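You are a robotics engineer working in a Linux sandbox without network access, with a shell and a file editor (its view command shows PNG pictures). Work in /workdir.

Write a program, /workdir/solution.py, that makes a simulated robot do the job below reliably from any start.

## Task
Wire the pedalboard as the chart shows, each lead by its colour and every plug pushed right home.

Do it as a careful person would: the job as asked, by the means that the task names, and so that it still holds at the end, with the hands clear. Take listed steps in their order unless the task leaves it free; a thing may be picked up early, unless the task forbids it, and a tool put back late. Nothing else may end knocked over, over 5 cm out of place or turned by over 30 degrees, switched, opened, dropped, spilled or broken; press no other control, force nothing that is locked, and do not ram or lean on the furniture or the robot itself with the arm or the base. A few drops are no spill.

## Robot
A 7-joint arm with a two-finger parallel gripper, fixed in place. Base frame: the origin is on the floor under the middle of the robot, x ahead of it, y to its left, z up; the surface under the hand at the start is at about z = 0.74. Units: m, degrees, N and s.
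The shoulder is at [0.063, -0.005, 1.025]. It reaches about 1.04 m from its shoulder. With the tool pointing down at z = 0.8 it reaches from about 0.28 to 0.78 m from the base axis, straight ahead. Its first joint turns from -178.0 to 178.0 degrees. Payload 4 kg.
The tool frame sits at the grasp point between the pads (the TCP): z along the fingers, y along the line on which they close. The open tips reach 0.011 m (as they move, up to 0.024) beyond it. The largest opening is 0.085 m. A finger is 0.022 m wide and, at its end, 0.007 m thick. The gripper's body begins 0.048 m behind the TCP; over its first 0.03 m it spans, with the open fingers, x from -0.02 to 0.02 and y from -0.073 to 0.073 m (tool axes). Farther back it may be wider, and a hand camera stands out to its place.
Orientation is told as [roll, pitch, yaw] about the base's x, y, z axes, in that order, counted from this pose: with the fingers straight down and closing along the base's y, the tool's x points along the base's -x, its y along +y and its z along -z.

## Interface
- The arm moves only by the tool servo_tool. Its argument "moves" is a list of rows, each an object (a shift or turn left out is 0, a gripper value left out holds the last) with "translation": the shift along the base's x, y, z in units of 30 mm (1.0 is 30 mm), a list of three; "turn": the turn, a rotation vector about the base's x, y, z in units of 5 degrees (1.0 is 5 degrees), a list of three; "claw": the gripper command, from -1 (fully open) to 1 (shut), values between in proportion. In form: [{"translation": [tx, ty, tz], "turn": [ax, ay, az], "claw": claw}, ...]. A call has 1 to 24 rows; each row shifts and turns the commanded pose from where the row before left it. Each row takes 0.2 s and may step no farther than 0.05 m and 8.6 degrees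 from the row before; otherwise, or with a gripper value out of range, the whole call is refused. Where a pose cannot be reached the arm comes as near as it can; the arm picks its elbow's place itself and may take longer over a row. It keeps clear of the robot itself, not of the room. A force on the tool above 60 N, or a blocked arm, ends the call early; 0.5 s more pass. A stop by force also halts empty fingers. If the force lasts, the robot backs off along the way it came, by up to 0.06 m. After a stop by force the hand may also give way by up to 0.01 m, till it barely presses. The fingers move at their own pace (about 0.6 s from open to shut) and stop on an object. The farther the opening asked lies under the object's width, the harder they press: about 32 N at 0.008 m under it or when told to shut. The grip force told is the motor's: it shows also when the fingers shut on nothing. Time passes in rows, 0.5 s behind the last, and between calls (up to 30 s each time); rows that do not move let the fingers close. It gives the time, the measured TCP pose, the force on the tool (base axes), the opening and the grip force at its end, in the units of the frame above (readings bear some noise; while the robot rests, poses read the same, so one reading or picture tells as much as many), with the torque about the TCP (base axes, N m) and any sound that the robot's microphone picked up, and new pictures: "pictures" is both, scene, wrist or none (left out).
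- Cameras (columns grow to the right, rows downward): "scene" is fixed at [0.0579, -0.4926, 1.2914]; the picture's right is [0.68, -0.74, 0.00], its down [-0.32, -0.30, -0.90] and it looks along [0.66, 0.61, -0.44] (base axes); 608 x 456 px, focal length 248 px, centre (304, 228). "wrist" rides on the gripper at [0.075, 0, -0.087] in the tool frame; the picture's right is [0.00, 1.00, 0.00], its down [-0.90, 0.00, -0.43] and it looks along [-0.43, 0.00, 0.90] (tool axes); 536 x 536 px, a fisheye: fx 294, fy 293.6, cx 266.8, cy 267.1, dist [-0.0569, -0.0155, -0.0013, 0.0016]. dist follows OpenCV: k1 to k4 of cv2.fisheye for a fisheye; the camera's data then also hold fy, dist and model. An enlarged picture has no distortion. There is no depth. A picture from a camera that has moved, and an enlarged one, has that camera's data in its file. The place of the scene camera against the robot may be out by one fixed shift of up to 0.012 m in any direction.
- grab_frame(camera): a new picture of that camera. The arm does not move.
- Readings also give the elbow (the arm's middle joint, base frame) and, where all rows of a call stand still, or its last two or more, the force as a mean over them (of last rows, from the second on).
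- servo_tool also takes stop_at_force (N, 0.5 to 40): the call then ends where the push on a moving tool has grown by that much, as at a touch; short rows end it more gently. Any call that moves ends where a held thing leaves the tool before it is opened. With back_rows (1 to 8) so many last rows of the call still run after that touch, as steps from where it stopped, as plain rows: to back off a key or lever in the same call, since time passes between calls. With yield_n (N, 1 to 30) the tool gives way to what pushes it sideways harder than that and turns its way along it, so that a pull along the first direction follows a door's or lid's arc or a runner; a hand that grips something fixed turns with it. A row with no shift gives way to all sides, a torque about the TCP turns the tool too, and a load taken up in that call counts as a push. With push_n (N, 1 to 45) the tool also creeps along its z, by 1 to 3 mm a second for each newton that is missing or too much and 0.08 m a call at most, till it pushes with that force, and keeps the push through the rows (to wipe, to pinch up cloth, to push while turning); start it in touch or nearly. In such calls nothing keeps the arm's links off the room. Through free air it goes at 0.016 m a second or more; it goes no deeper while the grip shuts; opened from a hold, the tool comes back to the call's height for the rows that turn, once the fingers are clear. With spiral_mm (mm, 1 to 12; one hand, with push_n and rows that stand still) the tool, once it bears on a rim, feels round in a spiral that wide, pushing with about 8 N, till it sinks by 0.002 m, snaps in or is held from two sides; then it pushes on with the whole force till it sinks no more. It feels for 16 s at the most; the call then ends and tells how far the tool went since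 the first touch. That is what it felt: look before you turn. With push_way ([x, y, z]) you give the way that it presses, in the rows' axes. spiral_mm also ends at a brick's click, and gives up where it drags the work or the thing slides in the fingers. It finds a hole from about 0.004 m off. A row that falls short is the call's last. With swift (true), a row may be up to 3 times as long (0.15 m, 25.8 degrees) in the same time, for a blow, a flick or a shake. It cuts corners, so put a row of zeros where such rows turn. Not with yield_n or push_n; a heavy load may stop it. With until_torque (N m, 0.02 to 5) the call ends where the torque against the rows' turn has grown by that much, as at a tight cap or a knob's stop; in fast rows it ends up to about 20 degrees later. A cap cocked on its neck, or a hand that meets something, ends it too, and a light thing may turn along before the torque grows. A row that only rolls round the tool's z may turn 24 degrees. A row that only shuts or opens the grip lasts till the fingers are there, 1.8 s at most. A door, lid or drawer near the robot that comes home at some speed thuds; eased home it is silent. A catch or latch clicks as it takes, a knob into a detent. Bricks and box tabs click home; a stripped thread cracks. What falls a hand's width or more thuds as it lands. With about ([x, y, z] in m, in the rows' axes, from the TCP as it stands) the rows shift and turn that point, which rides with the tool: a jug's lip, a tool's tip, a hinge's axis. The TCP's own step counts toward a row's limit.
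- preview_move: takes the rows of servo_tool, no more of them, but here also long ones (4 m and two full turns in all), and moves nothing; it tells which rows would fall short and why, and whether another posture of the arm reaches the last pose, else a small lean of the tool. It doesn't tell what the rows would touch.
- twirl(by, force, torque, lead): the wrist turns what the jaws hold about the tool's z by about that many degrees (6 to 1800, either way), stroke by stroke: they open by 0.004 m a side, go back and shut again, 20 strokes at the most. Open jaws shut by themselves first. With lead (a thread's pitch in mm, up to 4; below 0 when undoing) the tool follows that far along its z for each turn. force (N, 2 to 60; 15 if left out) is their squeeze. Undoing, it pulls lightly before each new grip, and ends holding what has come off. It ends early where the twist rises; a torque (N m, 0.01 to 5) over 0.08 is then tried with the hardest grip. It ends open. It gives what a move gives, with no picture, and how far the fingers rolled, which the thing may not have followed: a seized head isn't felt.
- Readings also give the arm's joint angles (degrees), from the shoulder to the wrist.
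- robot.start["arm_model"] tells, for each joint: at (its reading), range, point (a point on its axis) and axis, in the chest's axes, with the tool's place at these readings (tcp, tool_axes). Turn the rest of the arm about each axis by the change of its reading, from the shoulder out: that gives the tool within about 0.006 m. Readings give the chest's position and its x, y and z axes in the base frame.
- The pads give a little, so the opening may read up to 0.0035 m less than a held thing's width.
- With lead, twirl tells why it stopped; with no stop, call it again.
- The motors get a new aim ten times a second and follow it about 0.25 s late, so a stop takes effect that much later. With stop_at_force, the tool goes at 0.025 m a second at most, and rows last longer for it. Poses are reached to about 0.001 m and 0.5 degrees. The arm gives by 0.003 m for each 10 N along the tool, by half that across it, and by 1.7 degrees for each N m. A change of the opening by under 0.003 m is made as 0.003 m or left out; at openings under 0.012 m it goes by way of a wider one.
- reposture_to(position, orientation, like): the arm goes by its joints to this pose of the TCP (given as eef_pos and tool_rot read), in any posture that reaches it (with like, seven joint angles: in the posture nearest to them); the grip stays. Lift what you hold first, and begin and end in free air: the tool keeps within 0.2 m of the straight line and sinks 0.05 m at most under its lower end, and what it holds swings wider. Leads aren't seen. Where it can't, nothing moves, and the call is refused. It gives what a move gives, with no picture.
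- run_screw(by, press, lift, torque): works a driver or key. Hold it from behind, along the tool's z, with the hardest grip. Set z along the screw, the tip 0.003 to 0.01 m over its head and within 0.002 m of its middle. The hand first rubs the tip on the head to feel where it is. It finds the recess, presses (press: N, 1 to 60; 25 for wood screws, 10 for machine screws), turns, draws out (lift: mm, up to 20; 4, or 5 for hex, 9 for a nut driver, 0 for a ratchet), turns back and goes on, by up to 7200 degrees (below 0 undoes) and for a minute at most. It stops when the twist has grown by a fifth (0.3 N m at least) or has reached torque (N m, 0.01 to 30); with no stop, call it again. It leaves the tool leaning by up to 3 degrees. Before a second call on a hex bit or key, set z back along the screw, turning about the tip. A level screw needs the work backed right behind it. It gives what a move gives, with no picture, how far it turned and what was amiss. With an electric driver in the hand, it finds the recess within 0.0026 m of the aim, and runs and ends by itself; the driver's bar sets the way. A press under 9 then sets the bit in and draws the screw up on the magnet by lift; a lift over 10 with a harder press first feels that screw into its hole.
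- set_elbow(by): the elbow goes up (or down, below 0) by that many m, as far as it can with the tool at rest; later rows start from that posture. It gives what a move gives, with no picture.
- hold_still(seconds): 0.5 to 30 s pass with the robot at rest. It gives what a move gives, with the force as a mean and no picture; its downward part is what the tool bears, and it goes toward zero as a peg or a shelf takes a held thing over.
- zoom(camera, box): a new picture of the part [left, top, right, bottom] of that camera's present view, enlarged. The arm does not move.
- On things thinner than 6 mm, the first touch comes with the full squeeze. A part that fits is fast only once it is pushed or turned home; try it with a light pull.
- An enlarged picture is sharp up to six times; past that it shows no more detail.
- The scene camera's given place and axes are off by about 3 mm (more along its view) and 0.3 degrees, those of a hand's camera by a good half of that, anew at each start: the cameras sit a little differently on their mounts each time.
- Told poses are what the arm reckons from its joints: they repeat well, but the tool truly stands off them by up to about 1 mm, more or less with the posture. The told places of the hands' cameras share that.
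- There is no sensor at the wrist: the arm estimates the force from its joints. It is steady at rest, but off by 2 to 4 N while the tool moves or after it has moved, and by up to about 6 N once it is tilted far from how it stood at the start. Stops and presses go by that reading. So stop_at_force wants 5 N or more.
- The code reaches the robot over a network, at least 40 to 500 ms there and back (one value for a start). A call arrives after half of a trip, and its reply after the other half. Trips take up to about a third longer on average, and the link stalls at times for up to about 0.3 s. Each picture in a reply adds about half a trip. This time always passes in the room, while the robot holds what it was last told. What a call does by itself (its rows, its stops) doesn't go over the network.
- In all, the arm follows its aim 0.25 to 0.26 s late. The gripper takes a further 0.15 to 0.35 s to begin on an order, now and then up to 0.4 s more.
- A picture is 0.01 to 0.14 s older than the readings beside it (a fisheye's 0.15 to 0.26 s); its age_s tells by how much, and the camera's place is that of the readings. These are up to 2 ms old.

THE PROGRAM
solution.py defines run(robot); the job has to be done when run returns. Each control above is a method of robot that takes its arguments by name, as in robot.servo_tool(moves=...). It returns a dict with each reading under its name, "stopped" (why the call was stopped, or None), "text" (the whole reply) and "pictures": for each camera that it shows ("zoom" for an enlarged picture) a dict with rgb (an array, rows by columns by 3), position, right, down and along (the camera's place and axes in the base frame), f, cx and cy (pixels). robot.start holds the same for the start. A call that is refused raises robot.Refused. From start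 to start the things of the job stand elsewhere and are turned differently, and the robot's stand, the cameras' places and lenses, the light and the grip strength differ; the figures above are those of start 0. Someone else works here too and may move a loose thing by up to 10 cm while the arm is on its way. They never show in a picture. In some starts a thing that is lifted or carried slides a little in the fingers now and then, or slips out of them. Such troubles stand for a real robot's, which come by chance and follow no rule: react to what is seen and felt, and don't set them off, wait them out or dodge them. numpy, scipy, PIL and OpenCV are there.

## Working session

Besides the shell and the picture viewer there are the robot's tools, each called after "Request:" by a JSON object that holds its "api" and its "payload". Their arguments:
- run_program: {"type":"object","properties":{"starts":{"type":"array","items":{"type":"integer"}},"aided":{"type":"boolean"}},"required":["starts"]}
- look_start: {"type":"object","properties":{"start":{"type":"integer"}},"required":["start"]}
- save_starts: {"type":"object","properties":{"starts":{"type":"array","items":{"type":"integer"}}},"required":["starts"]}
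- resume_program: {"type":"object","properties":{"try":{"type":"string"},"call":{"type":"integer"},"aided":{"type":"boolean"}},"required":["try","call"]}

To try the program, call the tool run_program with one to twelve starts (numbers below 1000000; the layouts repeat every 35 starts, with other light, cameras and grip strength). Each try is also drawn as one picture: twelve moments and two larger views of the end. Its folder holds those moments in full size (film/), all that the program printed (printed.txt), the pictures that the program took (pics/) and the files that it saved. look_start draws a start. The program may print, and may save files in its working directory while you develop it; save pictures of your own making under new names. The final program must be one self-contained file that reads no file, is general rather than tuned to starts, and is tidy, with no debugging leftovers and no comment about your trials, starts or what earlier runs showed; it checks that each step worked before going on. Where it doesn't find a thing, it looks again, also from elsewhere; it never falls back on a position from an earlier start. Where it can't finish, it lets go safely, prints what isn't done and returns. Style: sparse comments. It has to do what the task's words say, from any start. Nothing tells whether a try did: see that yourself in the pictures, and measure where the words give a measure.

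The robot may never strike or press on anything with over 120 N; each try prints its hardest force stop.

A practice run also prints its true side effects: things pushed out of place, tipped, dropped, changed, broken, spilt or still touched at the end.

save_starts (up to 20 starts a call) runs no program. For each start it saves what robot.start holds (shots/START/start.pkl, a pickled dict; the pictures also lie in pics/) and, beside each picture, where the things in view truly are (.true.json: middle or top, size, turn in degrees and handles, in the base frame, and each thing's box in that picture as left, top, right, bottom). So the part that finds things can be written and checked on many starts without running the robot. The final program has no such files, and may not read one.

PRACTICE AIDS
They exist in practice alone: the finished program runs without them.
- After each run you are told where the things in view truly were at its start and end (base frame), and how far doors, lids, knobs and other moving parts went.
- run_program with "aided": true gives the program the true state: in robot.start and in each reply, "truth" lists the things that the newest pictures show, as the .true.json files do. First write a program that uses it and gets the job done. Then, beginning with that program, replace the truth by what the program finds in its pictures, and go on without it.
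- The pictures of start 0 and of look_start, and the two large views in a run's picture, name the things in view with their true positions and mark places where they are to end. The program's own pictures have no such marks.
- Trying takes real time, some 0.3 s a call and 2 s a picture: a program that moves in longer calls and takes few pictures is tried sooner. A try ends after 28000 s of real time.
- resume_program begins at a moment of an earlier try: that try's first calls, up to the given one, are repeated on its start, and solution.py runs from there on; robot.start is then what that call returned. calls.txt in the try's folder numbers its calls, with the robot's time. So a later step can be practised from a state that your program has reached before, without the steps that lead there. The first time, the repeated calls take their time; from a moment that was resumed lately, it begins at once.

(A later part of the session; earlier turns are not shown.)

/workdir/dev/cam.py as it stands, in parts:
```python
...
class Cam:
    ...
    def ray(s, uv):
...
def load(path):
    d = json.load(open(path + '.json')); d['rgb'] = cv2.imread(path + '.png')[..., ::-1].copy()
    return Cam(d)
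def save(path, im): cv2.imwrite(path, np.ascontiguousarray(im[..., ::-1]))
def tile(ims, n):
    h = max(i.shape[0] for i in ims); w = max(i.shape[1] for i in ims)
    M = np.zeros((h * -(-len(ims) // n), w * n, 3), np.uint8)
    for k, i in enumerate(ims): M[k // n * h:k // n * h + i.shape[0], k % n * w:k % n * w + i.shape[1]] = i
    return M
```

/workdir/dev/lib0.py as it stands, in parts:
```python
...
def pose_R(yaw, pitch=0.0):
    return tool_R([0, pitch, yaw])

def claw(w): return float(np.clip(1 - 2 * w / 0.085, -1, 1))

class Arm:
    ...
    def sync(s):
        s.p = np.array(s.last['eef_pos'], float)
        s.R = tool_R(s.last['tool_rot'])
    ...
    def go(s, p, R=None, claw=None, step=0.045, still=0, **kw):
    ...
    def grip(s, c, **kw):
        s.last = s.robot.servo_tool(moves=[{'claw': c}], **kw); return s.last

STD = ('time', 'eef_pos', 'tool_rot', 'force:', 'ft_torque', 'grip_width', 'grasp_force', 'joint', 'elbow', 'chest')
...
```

Request:
{"api": "run_program", "payload": {"starts": [1,5,7,10,16,26], "aided": true}}

```text
start 1: the program ran to its end; ended at 27 s after 11 calls; force stops 0; side effects: none; picture: runs/007_start1/film.png
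truly, at the start (base frame, m): red patch lead middle [0.321, 0.281, 0.745]; red jack plug middle [0.329, 0.382, 0.747], turned -22.0 degrees; red jack plug middle [0.386, 0.356, 0.747], turned -23.0 degrees; blue patch lead middle [-0.013, 0.763, 0.743]; blue jack plug middle [0.082, 0.828, 0.747], turned -72.0 degrees; blue jack plug middle [0.102, 0.767, 0.747], turned -72.0 degrees; yellow power lead middle [0.335, 0.365, 0.742]; yellow power plug middle [0.363, 0.476, 0.745], turned -31.0 degrees; yellow power plug middle [0.418, 0.443, 0.745], turned -31.0 degrees; green power lead middle [0.424, 0.247, 0.743]; green power plug middle [0.501, 0.306, 0.745], turned -71.0 degrees; green power plug middle [0.522, 0.245, 0.745], turned -71.0 degrees; black power lead middle [0.172, 0.486, 0.743]; black power plug middle [0.165, 0.578, 0.745], turned -16.0 degrees; black power plug middle [0.227, 0.561, 0.745], turned -16.0 degrees
truly, at the end (base frame, m): red patch lead middle [0.321, 0.281, 0.745]; red jack plug middle [0.329, 0.382, 0.747], turned -22.0 degrees; red jack plug middle [0.386, 0.356, 0.747], turned -23.0 degrees; blue patch lead middle [-0.013, 0.763, 0.743]; blue jack plug middle [0.082, 0.828, 0.747], turned -72.0 degrees; blue jack plug middle [0.102, 0.767, 0.747], turned -72.0 degrees; yellow power lead middle [0.335, 0.365, 0.742]; yellow power plug middle [0.363, 0.476, 0.745], turned -31.0 degrees; yellow power plug middle [0.418, 0.443, 0.745], turned -31.0 degrees; green power lead middle [0.424, 0.247, 0.743]; green power plug middle [0.501, 0.306, 0.745], turned -71.0 degrees; green power plug middle [0.522, 0.245, 0.745], turned -71.0 degrees; black power lead middle [0.172, 0.486, 0.743]; black power plug middle [0.165, 0.578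, 0.745], turned -16.0 degrees; black power plug middle [0.227, 0.561, 0.745], turned -16.0 degrees; wiring chart middle [0.465, 0.782, 0.873], turned -46.0 degrees
rep 12.1 [0.2014, 0.4189, 0.9797] [-0.2, -0.3, 45.8] [49.9, 24.8, -31.4, 91.6, -165.9, -67.4, -38.7] None []
ov 16.6 [0.4104, 0.4046, 0.9701] [0.1, 0.6, 46.3] [31.4, 38.6, -33.4, 71.8, -159.6, -76.0, -17.7] None []
ov 21.7 [0.1807, 0.6268, 0.9708] [0.2, 0.2, 46.2] [69.2, 53.6, -32.0, 41.0, -155.1, -90.0, -43.3] None []

start 5: the program ran to its end; ended at 25 s after 11 calls; force stops 0; side effects: none; picture: runs/007_start5/film.png
truly, at the start (base frame, m): red patch lead middle [0.5, 0.257, 0.745]; red jack plug middle [0.491, 0.357, 0.747], turned -13.0 degrees; red jack plug middle [0.55, 0.343, 0.747], turned -12.0 degrees; blue patch lead middle [0.153, 0.506, 0.745]; blue jack plug middle [0.158, 0.62, 0.747], turned -17.0 degrees; blue jack plug middle [0.209, 0.604, 0.747], turned -16.0 degrees; yellow power lead middle [0.261, 0.485, 0.743]; yellow power plug middle [0.374, 0.533, 0.745], turned -76.0 degrees; yellow power plug middle [0.366, 0.465, 0.745], turned -81.0 degrees; green power lead middle [0.545, 0.242, 0.743]; black power lead middle [0.196, 0.484, 0.743]; black power plug middle [0.269, 0.538, 0.745], turned -72.0 degrees; black power plug middle [0.29, 0.481, 0.745], turned -75.0 degrees
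truly, at the end (base frame, m): red patch lead middle [0.5, 0.257, 0.745]; red jack plug middle [0.491, 0.357, 0.747], turned -13.0 degrees; red jack plug middle [0.55, 0.343, 0.747], turned -12.0 degrees; blue patch lead middle [0.153, 0.506, 0.745]; blue jack plug middle [0.158, 0.62, 0.747], turned -17.0 degrees; blue jack plug middle [0.209, 0.604, 0.747], turned -16.0 degrees; yellow power lead middle [0.261, 0.485, 0.743]; yellow power plug middle [0.374, 0.533, 0.745], turned -76.0 degrees; yellow power plug middle [0.366, 0.465, 0.745], turned -81.0 degrees; green power lead middle [0.545, 0.242, 0.743]; green power plug middle [0.617, 0.307, 0.745], turned -67.0 degrees; green power plug middle [0.643, 0.248, 0.745], turned -67.0 degrees; black power lead middle [0.196, 0.484, 0.743]; black power plug middle [0.269, 0.538, 0.745], turned -72.0 degrees; black power plug middle [0.29, 0.481, 0.745], turned -75.0 degrees; wiring chart middle [0.58, 0.744, 0.873], turned -47.0 degrees
rep 13.1 [0.2814, 0.3793, 0.9797] [-0.2, 0.0, 46.2] [36.6, 25.0, -33.8, 92.0, -165.1, -67.6, -27.5] None []
ov 17.1 [0.4905, 0.3643, 0.9701] [0.2, 0.0, 46.0] [24.4, 42.0, -32.7, 65.2, -158.5, -78.5, -8.5] None []
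ov 21.2 [0.2595, 0.587, 0.9708] [0.1, 0.1, 45.8] [60.1, 50.1, -30.9, 48.1, -156.9, -86.4, -36.8] None []

start 7: the program ran to its end; ended at 24 s after 11 calls; force stops 0; side effects: none; picture: runs/007_start7/film.png
truly, at the start (base frame, m): red patch lead middle [0.332, 0.259, 0.744]; red jack plug middle [0.324, 0.359, 0.747], turned -15.0 degrees; red jack plug middle [0.386, 0.343, 0.747], turned -15.0 degrees; blue patch lead middle [0.033, 0.436, 0.743]; yellow power lead middle [0.216, 0.328, 0.742]; yellow power plug middle [0.229, 0.442, 0.745], turned -22.0 degrees; yellow power plug middle [0.288, 0.418, 0.745], turned -22.0 degrees; green power lead middle [0.499, 0.195, 0.743]; green power plug middle [0.505, 0.292, 0.745], turned -22.0 degrees; green power plug middle [0.564, 0.268, 0.745], turned -22.0 degrees; black power lead middle [0.129, 0.51, 0.743]; black power plug middle [0.213, 0.551, 0.745], turned -44.0 degrees; pick tin middle [0.56, 0.065, 0.749], turned -45.0 degrees; boxed pickup middle [0.652, 0.157, 0.75], turned 41.0 degrees; white parts box inner wall middle [0.683, 0.027, 0.741], turned to -0.0 degrees (shut 90.0, open 0.0); white parts box wall top middle [0.703, 0.007, 0.741], turned to -0.0 degrees (shut 90.0, open 0.0)
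truly, at the end (base frame, m): red patch lead middle [0.332, 0.259, 0.744]; red jack plug middle [0.324, 0.359, 0.747], turned -15.0 degrees; red jack plug middle [0.386, 0.343, 0.747], turned -15.0 degrees; blue patch lead middle [0.033, 0.436, 0.743]; blue jack plug middle [0.049, 0.55, 0.747], turned -24.0 degrees; blue jack plug middle [0.109, 0.522, 0.747], turned -25.0 degrees; yellow power lead middle [0.216, 0.328, 0.742]; yellow power plug middle [0.229, 0.442, 0.745], turned -22.0 degrees; yellow power plug middle [0.288, 0.418, 0.745], turned -22.0 degrees; green power lead middle [0.499, 0.195, 0.743]; green power plug middle [0.505, 0.292, 0.745], turned -22.0 degrees; green power plug middle [0.564, 0.268, 0.745], turned -22.0 degrees; black power lead middle [0.129, 0.51, 0.743]; black power plug middle [0.167, 0.595, 0.745], turned -44.0 degrees; black power plug middle [0.213, 0.551, 0.745], turned -44.0 degrees
truly, parts that move: white parts box inner wall turns from 90 (shut) to 0 (open) degrees: -0 at the start, -0 to -0 on the way, -0 at the end; white parts box wall top turns from 90 (shut) to 0 (open) degrees: -0 at the start, -0 to -0 on the way, -0 at the end
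rep 13.1 [0.1539, 0.3549, 0.9801] [-0.2, 0.1, 46.0] [46.7, 15.7, -35.8, 104.5, -169.7, -63.3, -40.2] None []
ov 16.9 [0.3624, 0.3411, 0.9701] [0.2, 0.0, 45.9] [29.1, 26.7, -28.7, 89.9, -166.6, -66.8, -14.5] None []
ov 20.8 [0.131, 0.5631, 0.9701] [0.2, 0.0, 45.9] [67.6, 42.1, -31.7, 64.5, -159.1, -78.5, -50.6] None []

start 10: the program ran to its end; ended at 22 s after 11 calls; force stops 0; side effects: none; picture: runs/007_start10/film.png
truly, at the start (base frame, m): red patch lead middle [0.333, 0.381, 0.744]; red jack plug middle [0.372, 0.477, 0.747], turned -39.0 degrees; red jack plug middle [0.416, 0.431, 0.747], turned -39.0 degrees; blue patch lead middle [0.045, 0.593, 0.743]; blue jack plug middle [0.047, 0.708, 0.747], turned -17.0 degrees; blue jack plug middle [0.108, 0.688, 0.747], turned -17.0 degrees; yellow power lead middle [0.256, 0.411, 0.742]; yellow power plug middle [0.267, 0.526, 0.745], turned -22.0 degrees; yellow power plug middle [0.326, 0.502, 0.745], turned -22.0 degrees; green power lead middle [0.489, 0.284, 0.743]; green power plug middle [0.561, 0.349, 0.745], turned -66.0 degrees; green power plug middle [0.587, 0.291, 0.745], turned -66.0 degrees; black power lead middle [0.131, 0.579, 0.743]; black power plug middle [0.194, 0.647, 0.745], turned -63.0 degrees; black power plug middle [0.223, 0.59, 0.745], turned -63.0 degrees
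truly, at the end (base frame, m): red patch lead middle [0.333, 0.381, 0.744]; red jack plug middle [0.372, 0.477, 0.747], turned -39.0 degrees; red jack plug middle [0.416, 0.431, 0.747], turned -39.0 degrees; blue patch lead middle [0.045, 0.593, 0.743]; blue jack plug middle [0.047, 0.708, 0.747], turned -17.0 degrees; blue jack plug middle [0.108, 0.688, 0.747], turned -17.0 degrees; yellow power lead middle [0.256, 0.411, 0.742]; yellow power plug middle [0.267, 0.526, 0.745], turned -22.0 degrees; yellow power plug middle [0.326, 0.502, 0.745], turned -22.0 degrees; green power lead middle [0.489, 0.284, 0.743]; green power plug middle [0.561, 0.349, 0.745], turned -66.0 degrees; green power plug middle [0.587, 0.291, 0.745], turned -66.0 degrees; black power lead middle [0.131, 0.579, 0.743]; black power plug middle [0.194, 0.647, 0.745], turned -63.0 degrees; black power plug middle [0.223, 0.59, 0.745], turned -63.0 degrees; wiring chart middle [0.54, 0.709, 0.873], turned -46.0 degrees
rep 14.1 [0.1792, 0.4098, 0.9801] [-0.2, -0.2, 44.1] [50.2, 23.2, -33.5, 94.3, -166.0, -66.6, -43.1] None []
ov 16.5 [0.3873, 0.3874, 0.9701] [0.2, 0.1, 43.8] [30.4, 34.4, -33.2, 79.0, -161.3, -72.2, -20.9] None []
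ov 19.3 [0.1641, 0.6182, 0.9697] [0.2, 0.1, 43.8] [69.6, 51.4, -31.5, 45.8, -156.1, -87.5, -47.8] None []

start 16: the program crashed; ended at 0 s after 1 calls; force stops 0; side effects: none; picture: runs/007_start16/film.png
truly, at the start (base frame, m): red patch lead middle [0.288, 0.363, 0.744]; red jack plug middle [0.333, 0.453, 0.747], turned -46.0 degrees; red jack plug middle [0.378, 0.407, 0.747], turned -45.0 degrees; blue patch lead middle [-0.006, 0.605, 0.745]; blue jack plug middle [0.028, 0.717, 0.747], turned -32.0 degrees; blue jack plug middle [0.082, 0.677, 0.747], turned -34.0 degrees; yellow power lead middle [0.184, 0.466, 0.742]; yellow power plug middle [0.259, 0.553, 0.745], turned -57.0 degrees; yellow power plug middle [0.294, 0.499, 0.745], turned -57.0 degrees; green power lead middle [0.543, 0.209, 0.743]; green power plug middle [0.528, 0.305, 0.745], turned -10.0 degrees; green power plug middle [0.591, 0.294, 0.745], turned -10.0 degrees; black power lead middle [0.081, 0.601, 0.743]; black power plug middle [0.142, 0.668, 0.745], turned -65.0 degrees; black power plug middle [0.176, 0.613, 0.745], turned -63.0 degrees
truly, at the end (base frame, m): red patch lead middle [0.288, 0.363, 0.744]; red jack plug middle [0.333, 0.453, 0.747], turned -46.0 degrees; red jack plug middle [0.378, 0.407, 0.747], turned -45.0 degrees; blue patch lead middle [-0.006, 0.605, 0.745]; blue jack plug middle [0.028, 0.717, 0.747], turned -32.0 degrees; blue jack plug middle [0.082, 0.677, 0.747], turned -34.0 degrees; yellow power lead middle [0.184, 0.466, 0.742]; yellow power plug middle [0.259, 0.553, 0.745], turned -57.0 degrees; yellow power plug middle [0.294, 0.499, 0.745], turned -57.0 degrees; green power lead middle [0.543,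 0.209, 0.743]; green power plug middle [0.528, 0.305, 0.745], turned -10.0 degrees; green power plug middle [0.591, 0.294, 0.745], turned -10.0 degrees; black power lead middle [0.081, 0.601, 0.743]; black power plug middle [0.142, 0.668, 0.745], turned -65.0 degrees; black power plug middle [0.176, 0.613, 0.745], turned -63.0 degrees
Traceback (most recent call last):
  File "solution.py", line 137, in run
    a.last = robot.reposture_to(position=p.tolist(), orientation=[0, 0, yaw], like=[az-15, 25, -30, 95, -160, -65, yaw-az-20]); a.sync()
             ~~~~~~~~~~~~~~~~~~^^^^^^^^^^^^^^^^^^^^^^^^^^^^^^^^^^^^^^^^^^^^^^^^^^^^^^^^^^^^^^^^^^^^^^^^^^^^^^^^^^^^^^^^^^^^^^^
Refused: it found no way there; nothing moved

start 26: the program ran to its end; ended at 25 s after 11 calls; force stops 0; side effects: none; picture: runs/007_start26/film.png
truly, at the start (base frame, m): red patch lead middle [0.337, 0.014, 0.744]; red jack plug middle [0.417, 0.075, 0.747], turned -71.0 degrees; red jack plug middle [0.438, 0.014, 0.747], turned -71.0 degrees; blue patch lead middle [0.36, 0.384, 0.743]; blue jack plug middle [0.465, 0.431, 0.747], turned -82.0 degrees; blue jack plug middle [0.473, 0.367, 0.747], turned -82.0 degrees; yellow power lead middle [0.388, 0.146, 0.742]; yellow power plug middle [0.491, 0.196, 0.745], turned -80.0 degrees; yellow power plug middle [0.502, 0.133, 0.745], turned -80.0 degrees; green power lead middle [0.399, -0.137, 0.743]; green power plug middle [0.496, -0.126, 0.745], turned -102.0 degrees; green power plug middle [0.482, -0.188, 0.745], turned -102.0 degrees; black power lead middle [0.385, 0.229, 0.743]; black power plug middle [0.442, 0.302, 0.745], turned -58.0 degrees; black power plug middle [0.476, 0.247, 0.745], turned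 -58.0 degrees
truly, at the end (base frame, m): red patch lead middle [0.337, 0.014, 0.744]; red jack plug middle [0.417, 0.075, 0.747], turned -71.0 degrees; red jack plug middle [0.438, 0.014, 0.747], turned -71.0 degrees; blue patch lead middle [0.36, 0.384, 0.743]; blue jack plug middle [0.465, 0.431, 0.747], turned -82.0 degrees; blue jack plug middle [0.473, 0.367, 0.747], turned -82.0 degrees; yellow power lead middle [0.388, 0.146, 0.742]; yellow power plug middle [0.491, 0.196, 0.745], turned -80.0 degrees; yellow power plug middle [0.502, 0.133, 0.745], turned -80.0 degrees; green power lead middle [0.399, -0.137, 0.743]; green power plug middle [0.496, -0.126, 0.745], turned -102.0 degrees; green power plug middle [0.482, -0.188, 0.745], turned -102.0 degrees; black power lead middle [0.385, 0.229, 0.743]; black power plug middle [0.442, 0.302, 0.745], turned -58.0 degrees; black power plug middle [0.476, 0.247, 0.745], turned -58.0 degrees; wiring chart middle [0.78, 0.13, 0.873], turned -89.0 degrees
rep 15.9 [0.3067, 0.168, 0.9798] [0.3, 0.0, -4.0] [-4.9, 5.8, -41.7, 115.3, -175.8, -60.3, -42.8] None []
ov 18.7 [0.4304, -0.0013, 0.9694] [-0.2, 0.1, -3.9] [-23.5, 15.9, -29.5, 105.4, -170.9, -61.2, -13.3] None []
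ov 22.1 [0.4523, 0.3189, 0.9696] [-0.3, 0.0, -3.8] [20.5, 34.0, -32.0, 79.3, -161.7, -72.0, -57.6] None []
```

```bash
cd /workdir; ls runs; ls runs/007_start1
```

```text
003_start0
004_start0
005_start0
006_start0
007_start1
007_start10
007_start16
007_start26
007_start5
007_start7
calls.txt
film
film.png
log.pkl
pics
printed.txt
solution.py
```

```bash
cd /workdir/dev; cat >> cam.py <<'E'
def loadlog(path):
    L=pickle.load(open(path,'rb'))
    for _,r in L['r']:
        for p in r['pictures'].values(): p['rgb']=cv2.imdecode(p['rgb'],1)
    return L
def pic(r): return next(iter(r['pictures'].values()))
E
python3 - <<'E'
from cam import *
L=loadlog('../runs/007_start5/log.pkl');D=dict(L['r'])
L2=loadlog('../runs/007_start10/log.pkl');D2=dict(L2['r'])
print(D['fl'].keys())
save('../pics/a.png',tile([pic(D[k])['rgb'] for k in ['c','fl','o1']]+[pic(D2[k])['rgb'] for k in ['o-1','p-0.07','chart']],3))
E
```

```text
dict_keys(['stopped', 'text', '3.31 times; it has an f, cx and cy of its own', 'truth', 'pictures'])
```

View /workdir/pics/a.png

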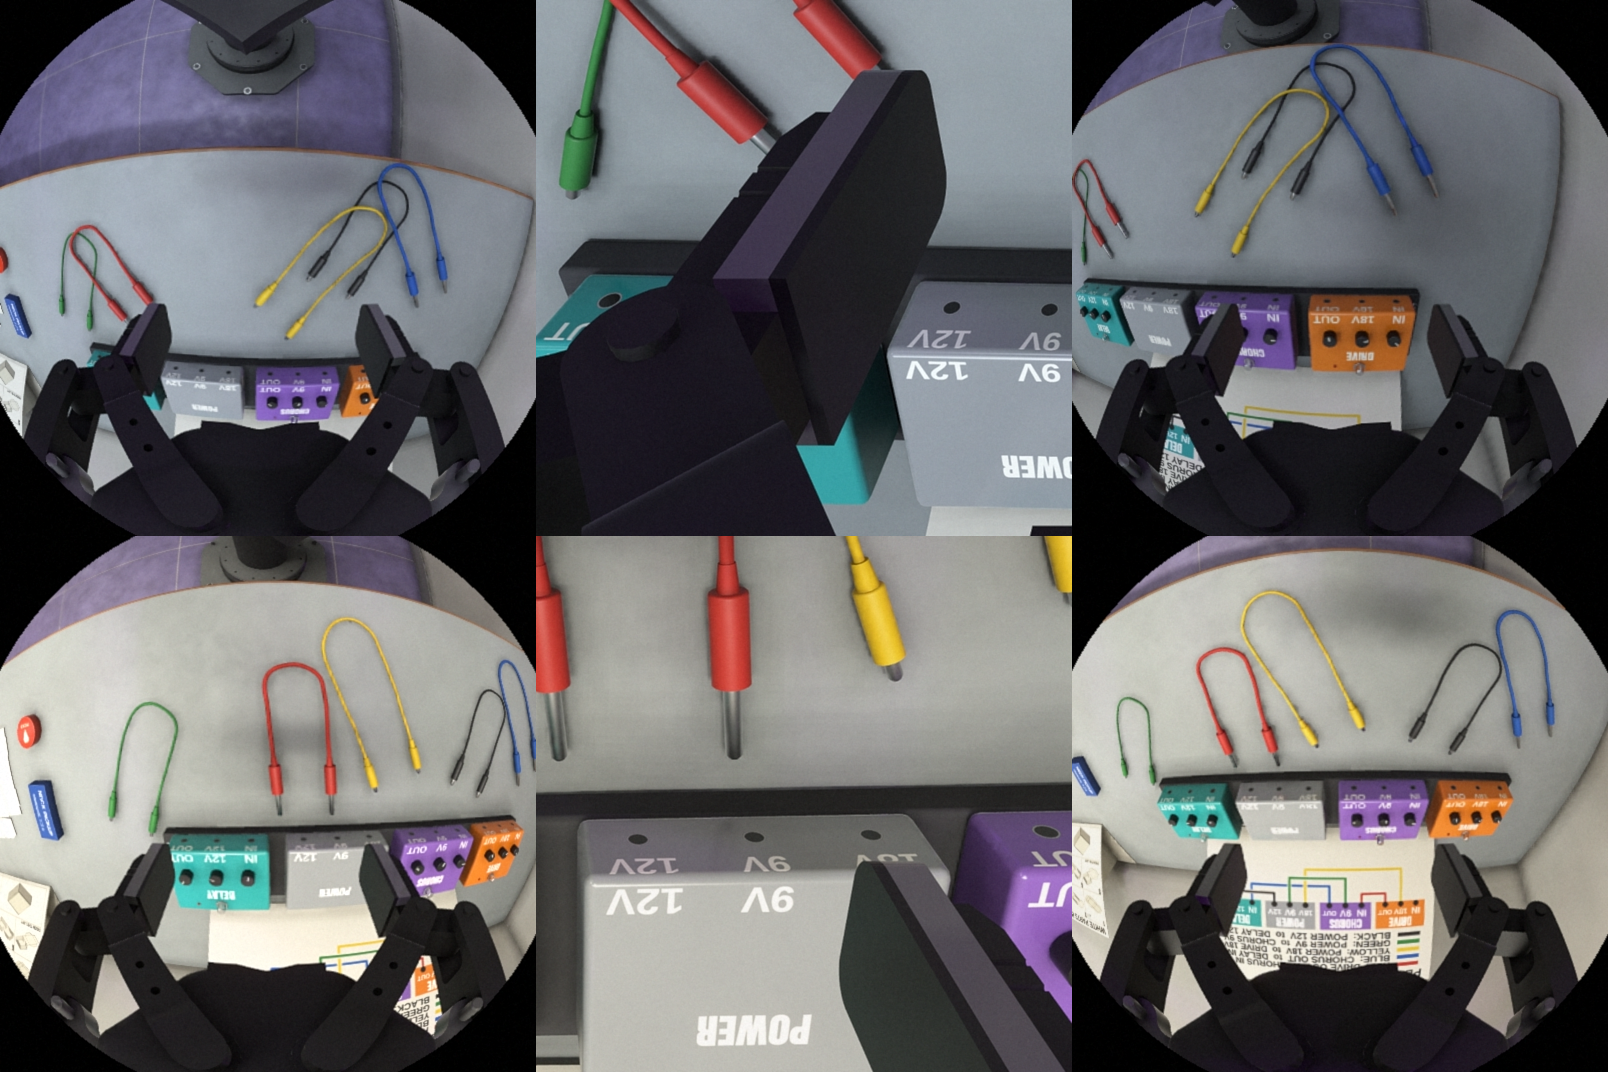

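```bash
cd /workdir; cat dev/lib0.py > solution.py; cat >> solution.py <<'E'

LOG=open('log.txt','w')
def show(tag, r):
    print(tag, r['time'], r['eef_pos'], r['tool_rot'], 'F',r['force'], r['grip_width'], [l[:150] for l in r['text'].split('\n') if not l.startswith(STD+('mean f',))], file=LOG, flush=True)

def run(robot):
    a = Arm(robot)
    yaw=45
    Rb = Rot.from_euler('z', yaw, degrees=True).as_matrix()
    o = np.array([0.462, 0.566, 0]) - 0.04 * Rb[:, 0]
    W = lambda p: o + np.asarray(p, float) @ Rb.T
    def tr(r,name):
        out=[]
        for t in r['truth']:
            if name in t['name'] and 'plug' in t['name']:
                out.append(t); print('   ',t['name'],((np.array(t['centre'])-o)@Rb).round(3),t['yaw']+90-yaw,t['tilt'],file=LOG,flush=True)
        return out
    p = W([-0.22, 0, 0.98]); az = np.degrees(np.arctan2(p[1], p[0] - 0.06))
    a.last = robot.reposture_to(position=p.tolist(), orientation=[0, 0, yaw], like=[az-15, 25, -30, 95, -160, -65, yaw-az-20]); a.sync()
    def pick(c,y,back):
        e=np.array([np.cos(np.radians(y)),np.sin(np.radians(y)),0])
        g=np.array([c[0],c[1],0.7655])-back*e
        a.go(g+[0,0,0.04],pose_R(y),claw=claw(0.028))
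        a.go(g,step=0.015)
        show('grip',a.grip(1))
        return g
    g=pick([0.209,0.604],74,0.011)
    for h in (0.2,0.42):
        r=a.go(g+[0,0,h]-Rb[:,0]*0.02,step=0.03,pictures='both'); show(h,r); tr(r,'')
    r=a.go(W([-0.06,0.12,1.17]),pose_R(yaw),step=0.03,pictures='both'); show('over',r); tr(r,'blue')
    for q in ([-0.06,0.06,1.08],[-0.06,-0.02,0.98],[-0.07,-0.10,0.89],[-0.07,-0.17,0.80]):
        r=a.go(W(q),step=0.03,pictures='both'); show(q,r); tr(r,'blue')
    r=a.go(W([-0.07,-0.17,0.766]),step=0.02); a.grip(claw(0.03)); r=a.go(W([-0.1,0,0.95]),pictures='wrist'); 
    T=[t for t in tr(r,'') if 'black' in t['name']]
    t=T[0]
    g=pick(t['centre'],t['yaw']+90,0.003)
    for h in (0.1,0.2,0.35):
        r=a.go(g+[0,0,h]-Rb[:,0]*0.02,step=0.03,pictures='both'); show(h,r); tr(r,'')
E
```

```text
(no output)
```

Request:
{"api": "run_program", "payload": {"starts": [5], "aided": true}}

```text
start 5: the program ran to its end; ended at 55 s after 20 calls; force stops 1, the hardest at 69 N; side effects: pb black plug0 is still touched; picture: runs/008_start5/film.png
truly, at the start (base frame, m): red patch lead middle [0.5, 0.257, 0.745]; red jack plug middle [0.491, 0.357, 0.747], turned -13.0 degrees; red jack plug middle [0.55, 0.343, 0.747], turned -12.0 degrees; blue patch lead middle [0.153, 0.506, 0.745]; blue jack plug middle [0.158, 0.62, 0.747], turned -17.0 degrees; blue jack plug middle [0.209, 0.604, 0.747], turned -16.0 degrees; yellow power lead middle [0.261, 0.485, 0.743]; yellow power plug middle [0.374, 0.533, 0.745], turned -76.0 degrees; yellow power plug middle [0.366, 0.465, 0.745], turned -81.0 degrees; green power lead middle [0.545, 0.242, 0.743]; black power lead middle [0.196, 0.484, 0.743]; black power plug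 middle [0.269, 0.538, 0.745], turned -72.0 degrees; black power plug middle [0.29, 0.481, 0.745], turned -75.0 degrees
truly, at the end (base frame, m): red patch lead middle [0.5, 0.257, 0.745]; red jack plug middle [0.491, 0.357, 0.747], turned -13.0 degrees; red jack plug middle [0.55, 0.343, 0.747], turned -12.0 degrees; blue patch lead middle [0.317, 0.29, 0.743]; blue jack plug middle [0.241, 0.405, 0.747], turned 19.0 degrees; blue jack plug middle [0.416, 0.378, 0.747], turned -29.0 degrees; yellow power lead middle [0.254, 0.504, 0.742]; yellow power plug middle [0.372, 0.534, 0.746], turned -84.0 degrees; yellow power plug middle [0.356, 0.469, 0.746], turned -93.0 degrees; green power lead middle [0.545, 0.242, 0.743]; green power plug middle [0.617, 0.307, 0.745], turned -67.0 degrees; green power plug middle [0.643, 0.248, 0.745], turned -67.0 degrees; black power lead middle [0.178, 0.51, 0.982]; black power plug middle [0.254, 0.523, 1.093], turned -72.0 degrees; black power plug middle [0.158, 0.494, 0.83], turned 124.0 degrees
```

```bash
cd /workdir; cat runs/008_start5/log.txt | cut -c1-160 | grep -v "red \|green "; cd dev; python3 - <<'E'
from cam import *
import glob
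f=sorted(glob.glob('../runs/008_start5/pics/*scene.png'))[1:]
ims=[cv2.resize(load(x[:-4]).rgb[90:280,150:340],None,fx=2,fy=2,interpolation=cv2.INTER_CUBIC) for x in f]
f=sorted(glob.glob('../runs/008_start5/pics/*wrist.png'))[1:]
ims+=[cv2.resize(load(x[:-4]).rgb,(380,380),interpolation=cv2.INTER_AREA) for x in [f[i] for i in (2,3,6,7,-1)]]
save('../pics/a.png',tile(ims,5))
E
```

```text
grip 18.4 [0.206, 0.5936, 0.7655] [0.1, 0.3, 74.0] F [2.8, -1.3, -0.4] 0.0141 []
0.2 20.7 [0.1918, 0.5795, 0.9664] [0.1, 0.3, 74.0] F [1.0, 0.5, -2.3] 0.0141 []
    blue jack plug [-0.161  0.242  0.748] 164.0 81
    blue jack plug [-0.132  0.206  0.948] 29.0 89
    yellow power plug [-0.046  0.039  0.745] -31.0 90
    yellow power plug [-0.099 -0.004  0.745] -36.0 90
    black power plug [-0.116  0.117  0.746] -27.0 90
    black power plug [-0.142  0.062  0.745] -30.0 90
0.42 23.8 [0.1919, 0.5794, 1.1379] [0.1, 0.2, 74.0] F [0.9, 0.9, -1.2] 0.0137 ['out of reach, approached as far as the arm can: row 7 (row 7: joint 6 at its end
    blue jack plug [-0.258  0.158  0.833] 172.0 7
    blue jack plug [-0.132  0.206  1.12 ] 29.0 89
    yellow power plug [-0.046  0.039  0.745] -31.0 90
    yellow power plug [-0.099 -0.004  0.745] -36.0 90
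    black power plug [-0.116  0.117  0.746] -27.0 90
    black power plug [-0.142  0.062  0.745] -30.0 90
over 25.8 [0.2137, 0.5785, 1.135] [0.2, -0.1, 68.7] F [0.8, 0.4, -0.8] 0.0137 ['out of reach, approached as far as the arm can: row 1 (row 1: joint 5, 6 at its 
    blue jack plug [-0.193  0.175  0.825] 163.0 14
    blue jack plug [-0.116  0.189  1.117] 24.0 90
[-0.06, 0.06, 1.08] 28.0 [0.2552, 0.5368, 1.0445] [0.2, -0.2, 68.8] F [1.3, 1.4, -0.8] 0.0137 []
    blue jack plug [-0.241  0.122  0.774] 156.0 25
    blue jack plug [-0.117  0.13   1.026] 24.0 90
[-0.06, -0.02, 0.98] 30.2 [0.3116, 0.4797, 0.9451] [0.3, -0.2, 68.8] F [1.7, 0.1, -0.1] 0.0137 []
    blue jack plug [-0.242  0.104  0.755] 120.0 70
    blue jack plug [-0.117  0.049  0.927] 24.0 90
[-0.07, -0.1, 0.89] 32.5 [0.3618, 0.4162, 0.8545] [0.2, -0.1, 68.8] F [0.9, -0.6, 0.4] 0.0137 []
    blue jack plug [-0.243  0.1    0.747] 77.0 90
    blue jack plug [-0.126 -0.03   0.836] 24.0 90
[-0.07, -0.17, 0.8] 34.6 [0.4121, 0.3661, 0.7652] [0.2, -0.1, 68.7] F [4.2, -0.1, 0.5] 0.0137 []
    blue jack plug [-0.23   0.044  0.747] 64.0 90
    blue jack plug [-0.126 -0.101  0.747] 24.0 90
    blue jack plug [-0.23   0.042  0.747] 64.0 90
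    blue jack plug [-0.125 -0.1    0.747] 16.0 90
    yellow power plug [-0.046  0.039  0.746] -31.0 90
    yellow power plug [-0.099 -0.004  0.746] -36.0 90
    black power plug [-0.116  0.117  0.746] -27.0 90
    black power plug [-0.142  0.062  0.746] -30.0 90
grip 48.2 [0.2679, 0.5366, 0.7667] [-0.3, 0.1, 18.0] F [3.8, -1.1, 4.2] 0.0107 ['stops so far: 1, the hardest at 69 N']
0.1 49.9 [0.2533, 0.523, 0.8644] [-0.1, 0.1, 18.0] F [1.4, -0.4, -3.1] 0.0107 ['stops so far: 1, the hardest at 69 N']
    blue jack plug [-0.23   0.042  0.747] 64.0 90
    blue jack plug [-0.125 -0.1    0.747] 16.0 90
    yellow power plug [-0.099 -0.004  0.746] -36.0 90
    black power plug [-0.137  0.116  0.843] -27.0 90
    black power plug [-0.145  0.057  0.746] -30.0 90
0.2 52.0 [0.2524, 0.5225, 0.9647] [-0.1, 0.1, 18.0] F [1.1, -0.9, -2.1] 0.0107 ['stops so far: 1, the hardest at 69 N']
    blue jack plug [-0.23   0.042  0.747] 64.0 90
    blue jack plug [-0.125 -0.1    0.747] 16.0 90
    yellow power plug [-0.096  0.     0.746] -44.0 90
    black power plug [-0.137  0.117  0.944] -27.0 90
    black power plug [-0.145  0.057  0.75 ] 223.0 69
0.35 54.2 [0.2522, 0.523, 1.1147] [-0.1, 0.2, 18.0] F [1.6, 0.2, -1.7] 0.0107 ['stops so far: 1, the hardest at 69 N']
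    blue jack plug [-0.23   0.042  0.747] 64.0 90
    blue jack plug [-0.125 -0.1    0.747] 16.0 90
    yellow power plug [-0.046  0.041  0.746] -39.0 90
    yellow power plug [-0.104  0.006  0.746] -48.0 90
    black power plug [-0.137  0.117  1.093] -27.0 90
    black power plug [-0.236  0.176  0.835] 168.0 8
```

View /workdir/pics/a.png

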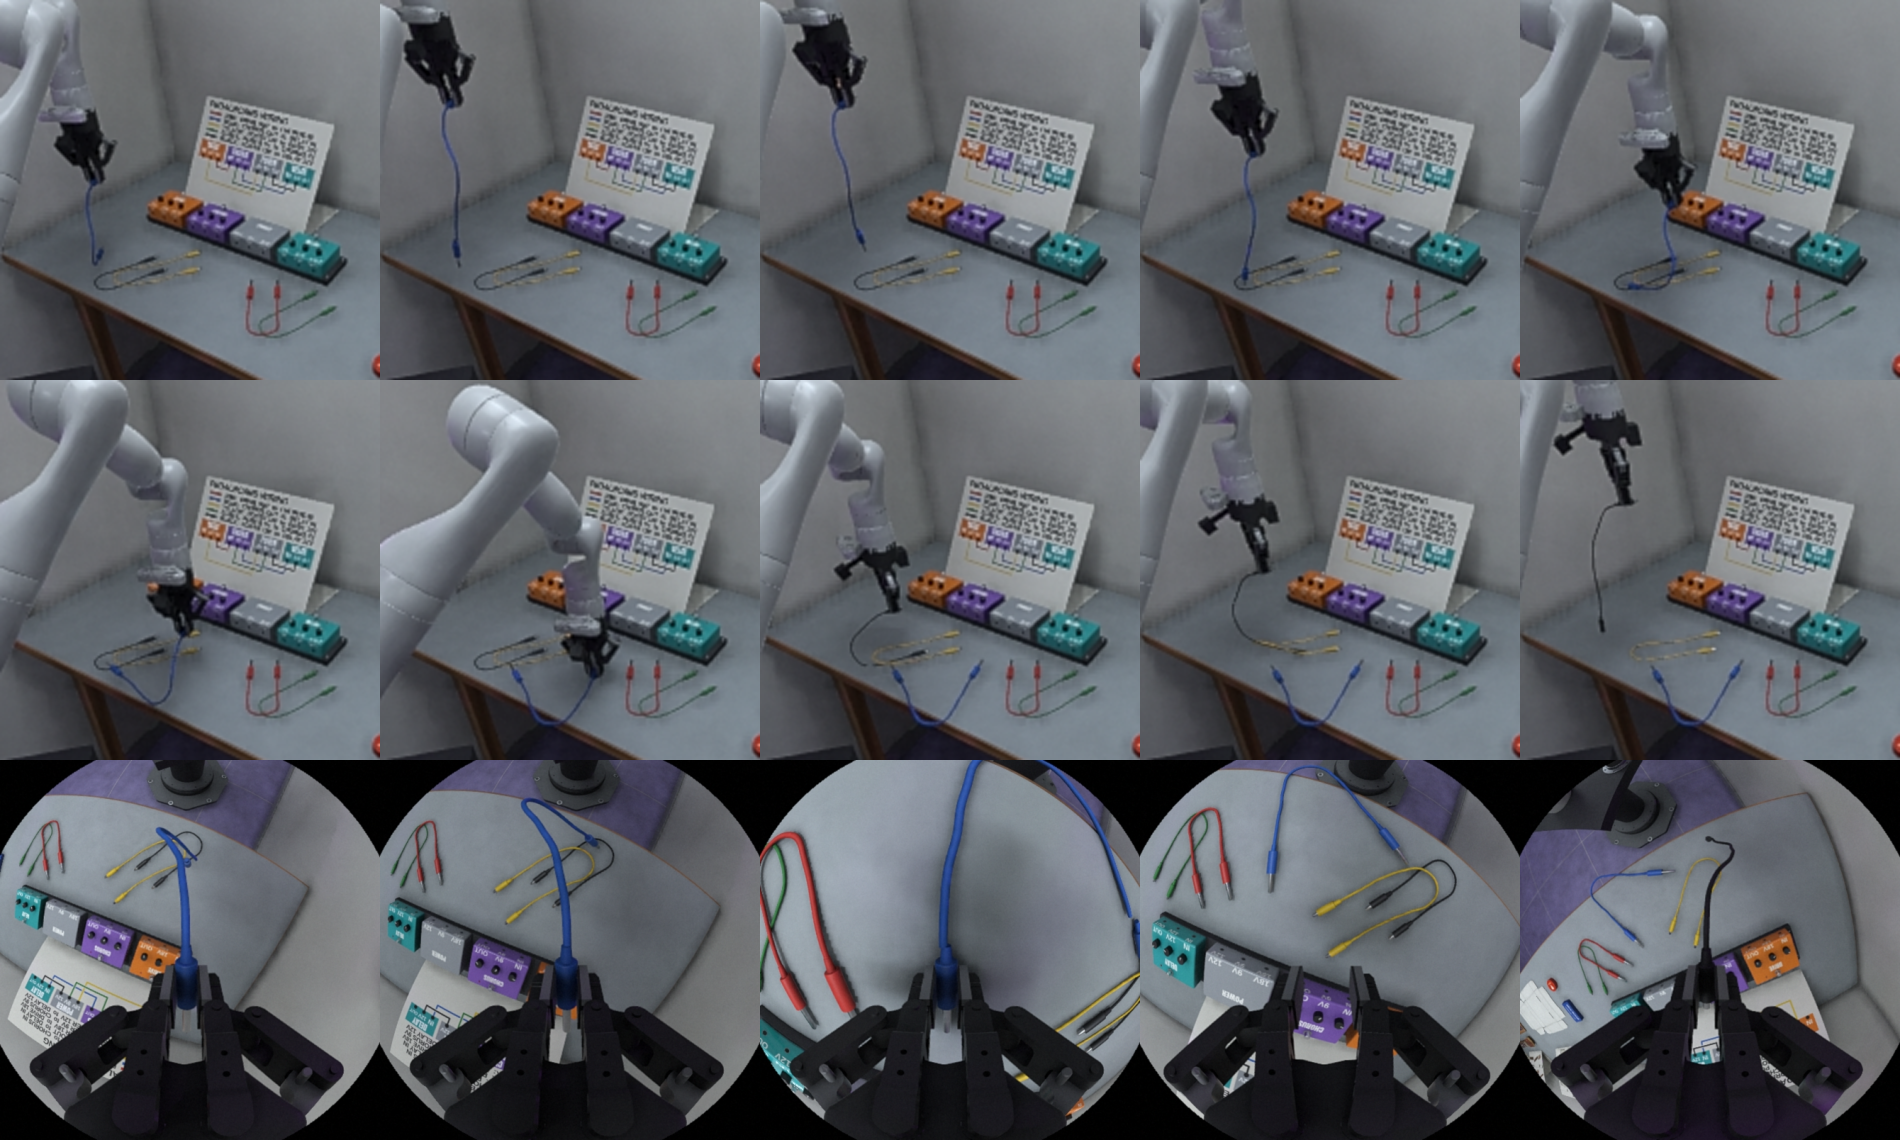

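```bash
cd /workdir/dev; python3 - <<'E'
from cam import *
from scipy.spatial.transform import Rotation as Rot
np.set_printoptions(precision=4,suppress=True,linewidth=200)
L=loadlog('../runs/007_start5/log.pkl');D=dict(L['r'])
import re
txt=open('../runs/007_start5/printed.txt').read().split('\n')[0]; print(txt)
v=re.findall(r'\[([^\]]*)\]',txt); p=np.array(eval(v[0])); R=Rot.from_euler('xyz',eval(v[1]),degrees=True).as_matrix()@np.diag([-1.,1,-1])
c=Cam(pic(D['fl'])); o=R.T@(c.pos-p); print(o, c.fx)
def hit(uv,ax,val):
    d=R.T@c.ray(uv); return o+d*(val-o[ax])/d[ax]
for n,uv in dict(A=(329,70),B=(389,71),G=(184,278),H=(233,278)).items(): print(n,hit(uv,0,0.011))
for n,uv in dict(B=(389,71),B2=(394,80),C=(409,170),D=(408,200),E=(399,228),F=(299,440)).items(): print(n,hit(uv,1,-0.0426))
print(D['c'].keys())
im=cv2.resize(cv2.convertScaleAbs(c.rgb[40:300,250:460],alpha=1.6),None,fx=3,fy=3,interpolation=cv2.INTER_CUBIC)
save('../pics/a.png',im)
E
```

```text
rep 13.1 [0.2814, 0.3793, 0.9797] [-0.2, 0.0, 46.2] [36.6, 25.0, -33.8, 92.0, -165.1, -67.6, -27.5] None []
[ 0.0744 -0.     -0.0877] 972.2
A [ 0.011  -0.0492  0.0093]
B [ 0.011  -0.042   0.0091]
G [ 0.011  -0.0492 -0.0237]
H [ 0.011  -0.0449 -0.0237]
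B [ 0.0101 -0.0426  0.0104]
B2 [ 0.0082 -0.0426  0.0114]
C [-0.005  -0.0426  0.0108]
D [-0.0082 -0.0426  0.0089]
E [-0.0091 -0.0426  0.0049]
F [-0.0086 -0.0426 -0.0246]
dict_keys(['stopped', 'text', 'taken', 'truth', 'pictures'])
```

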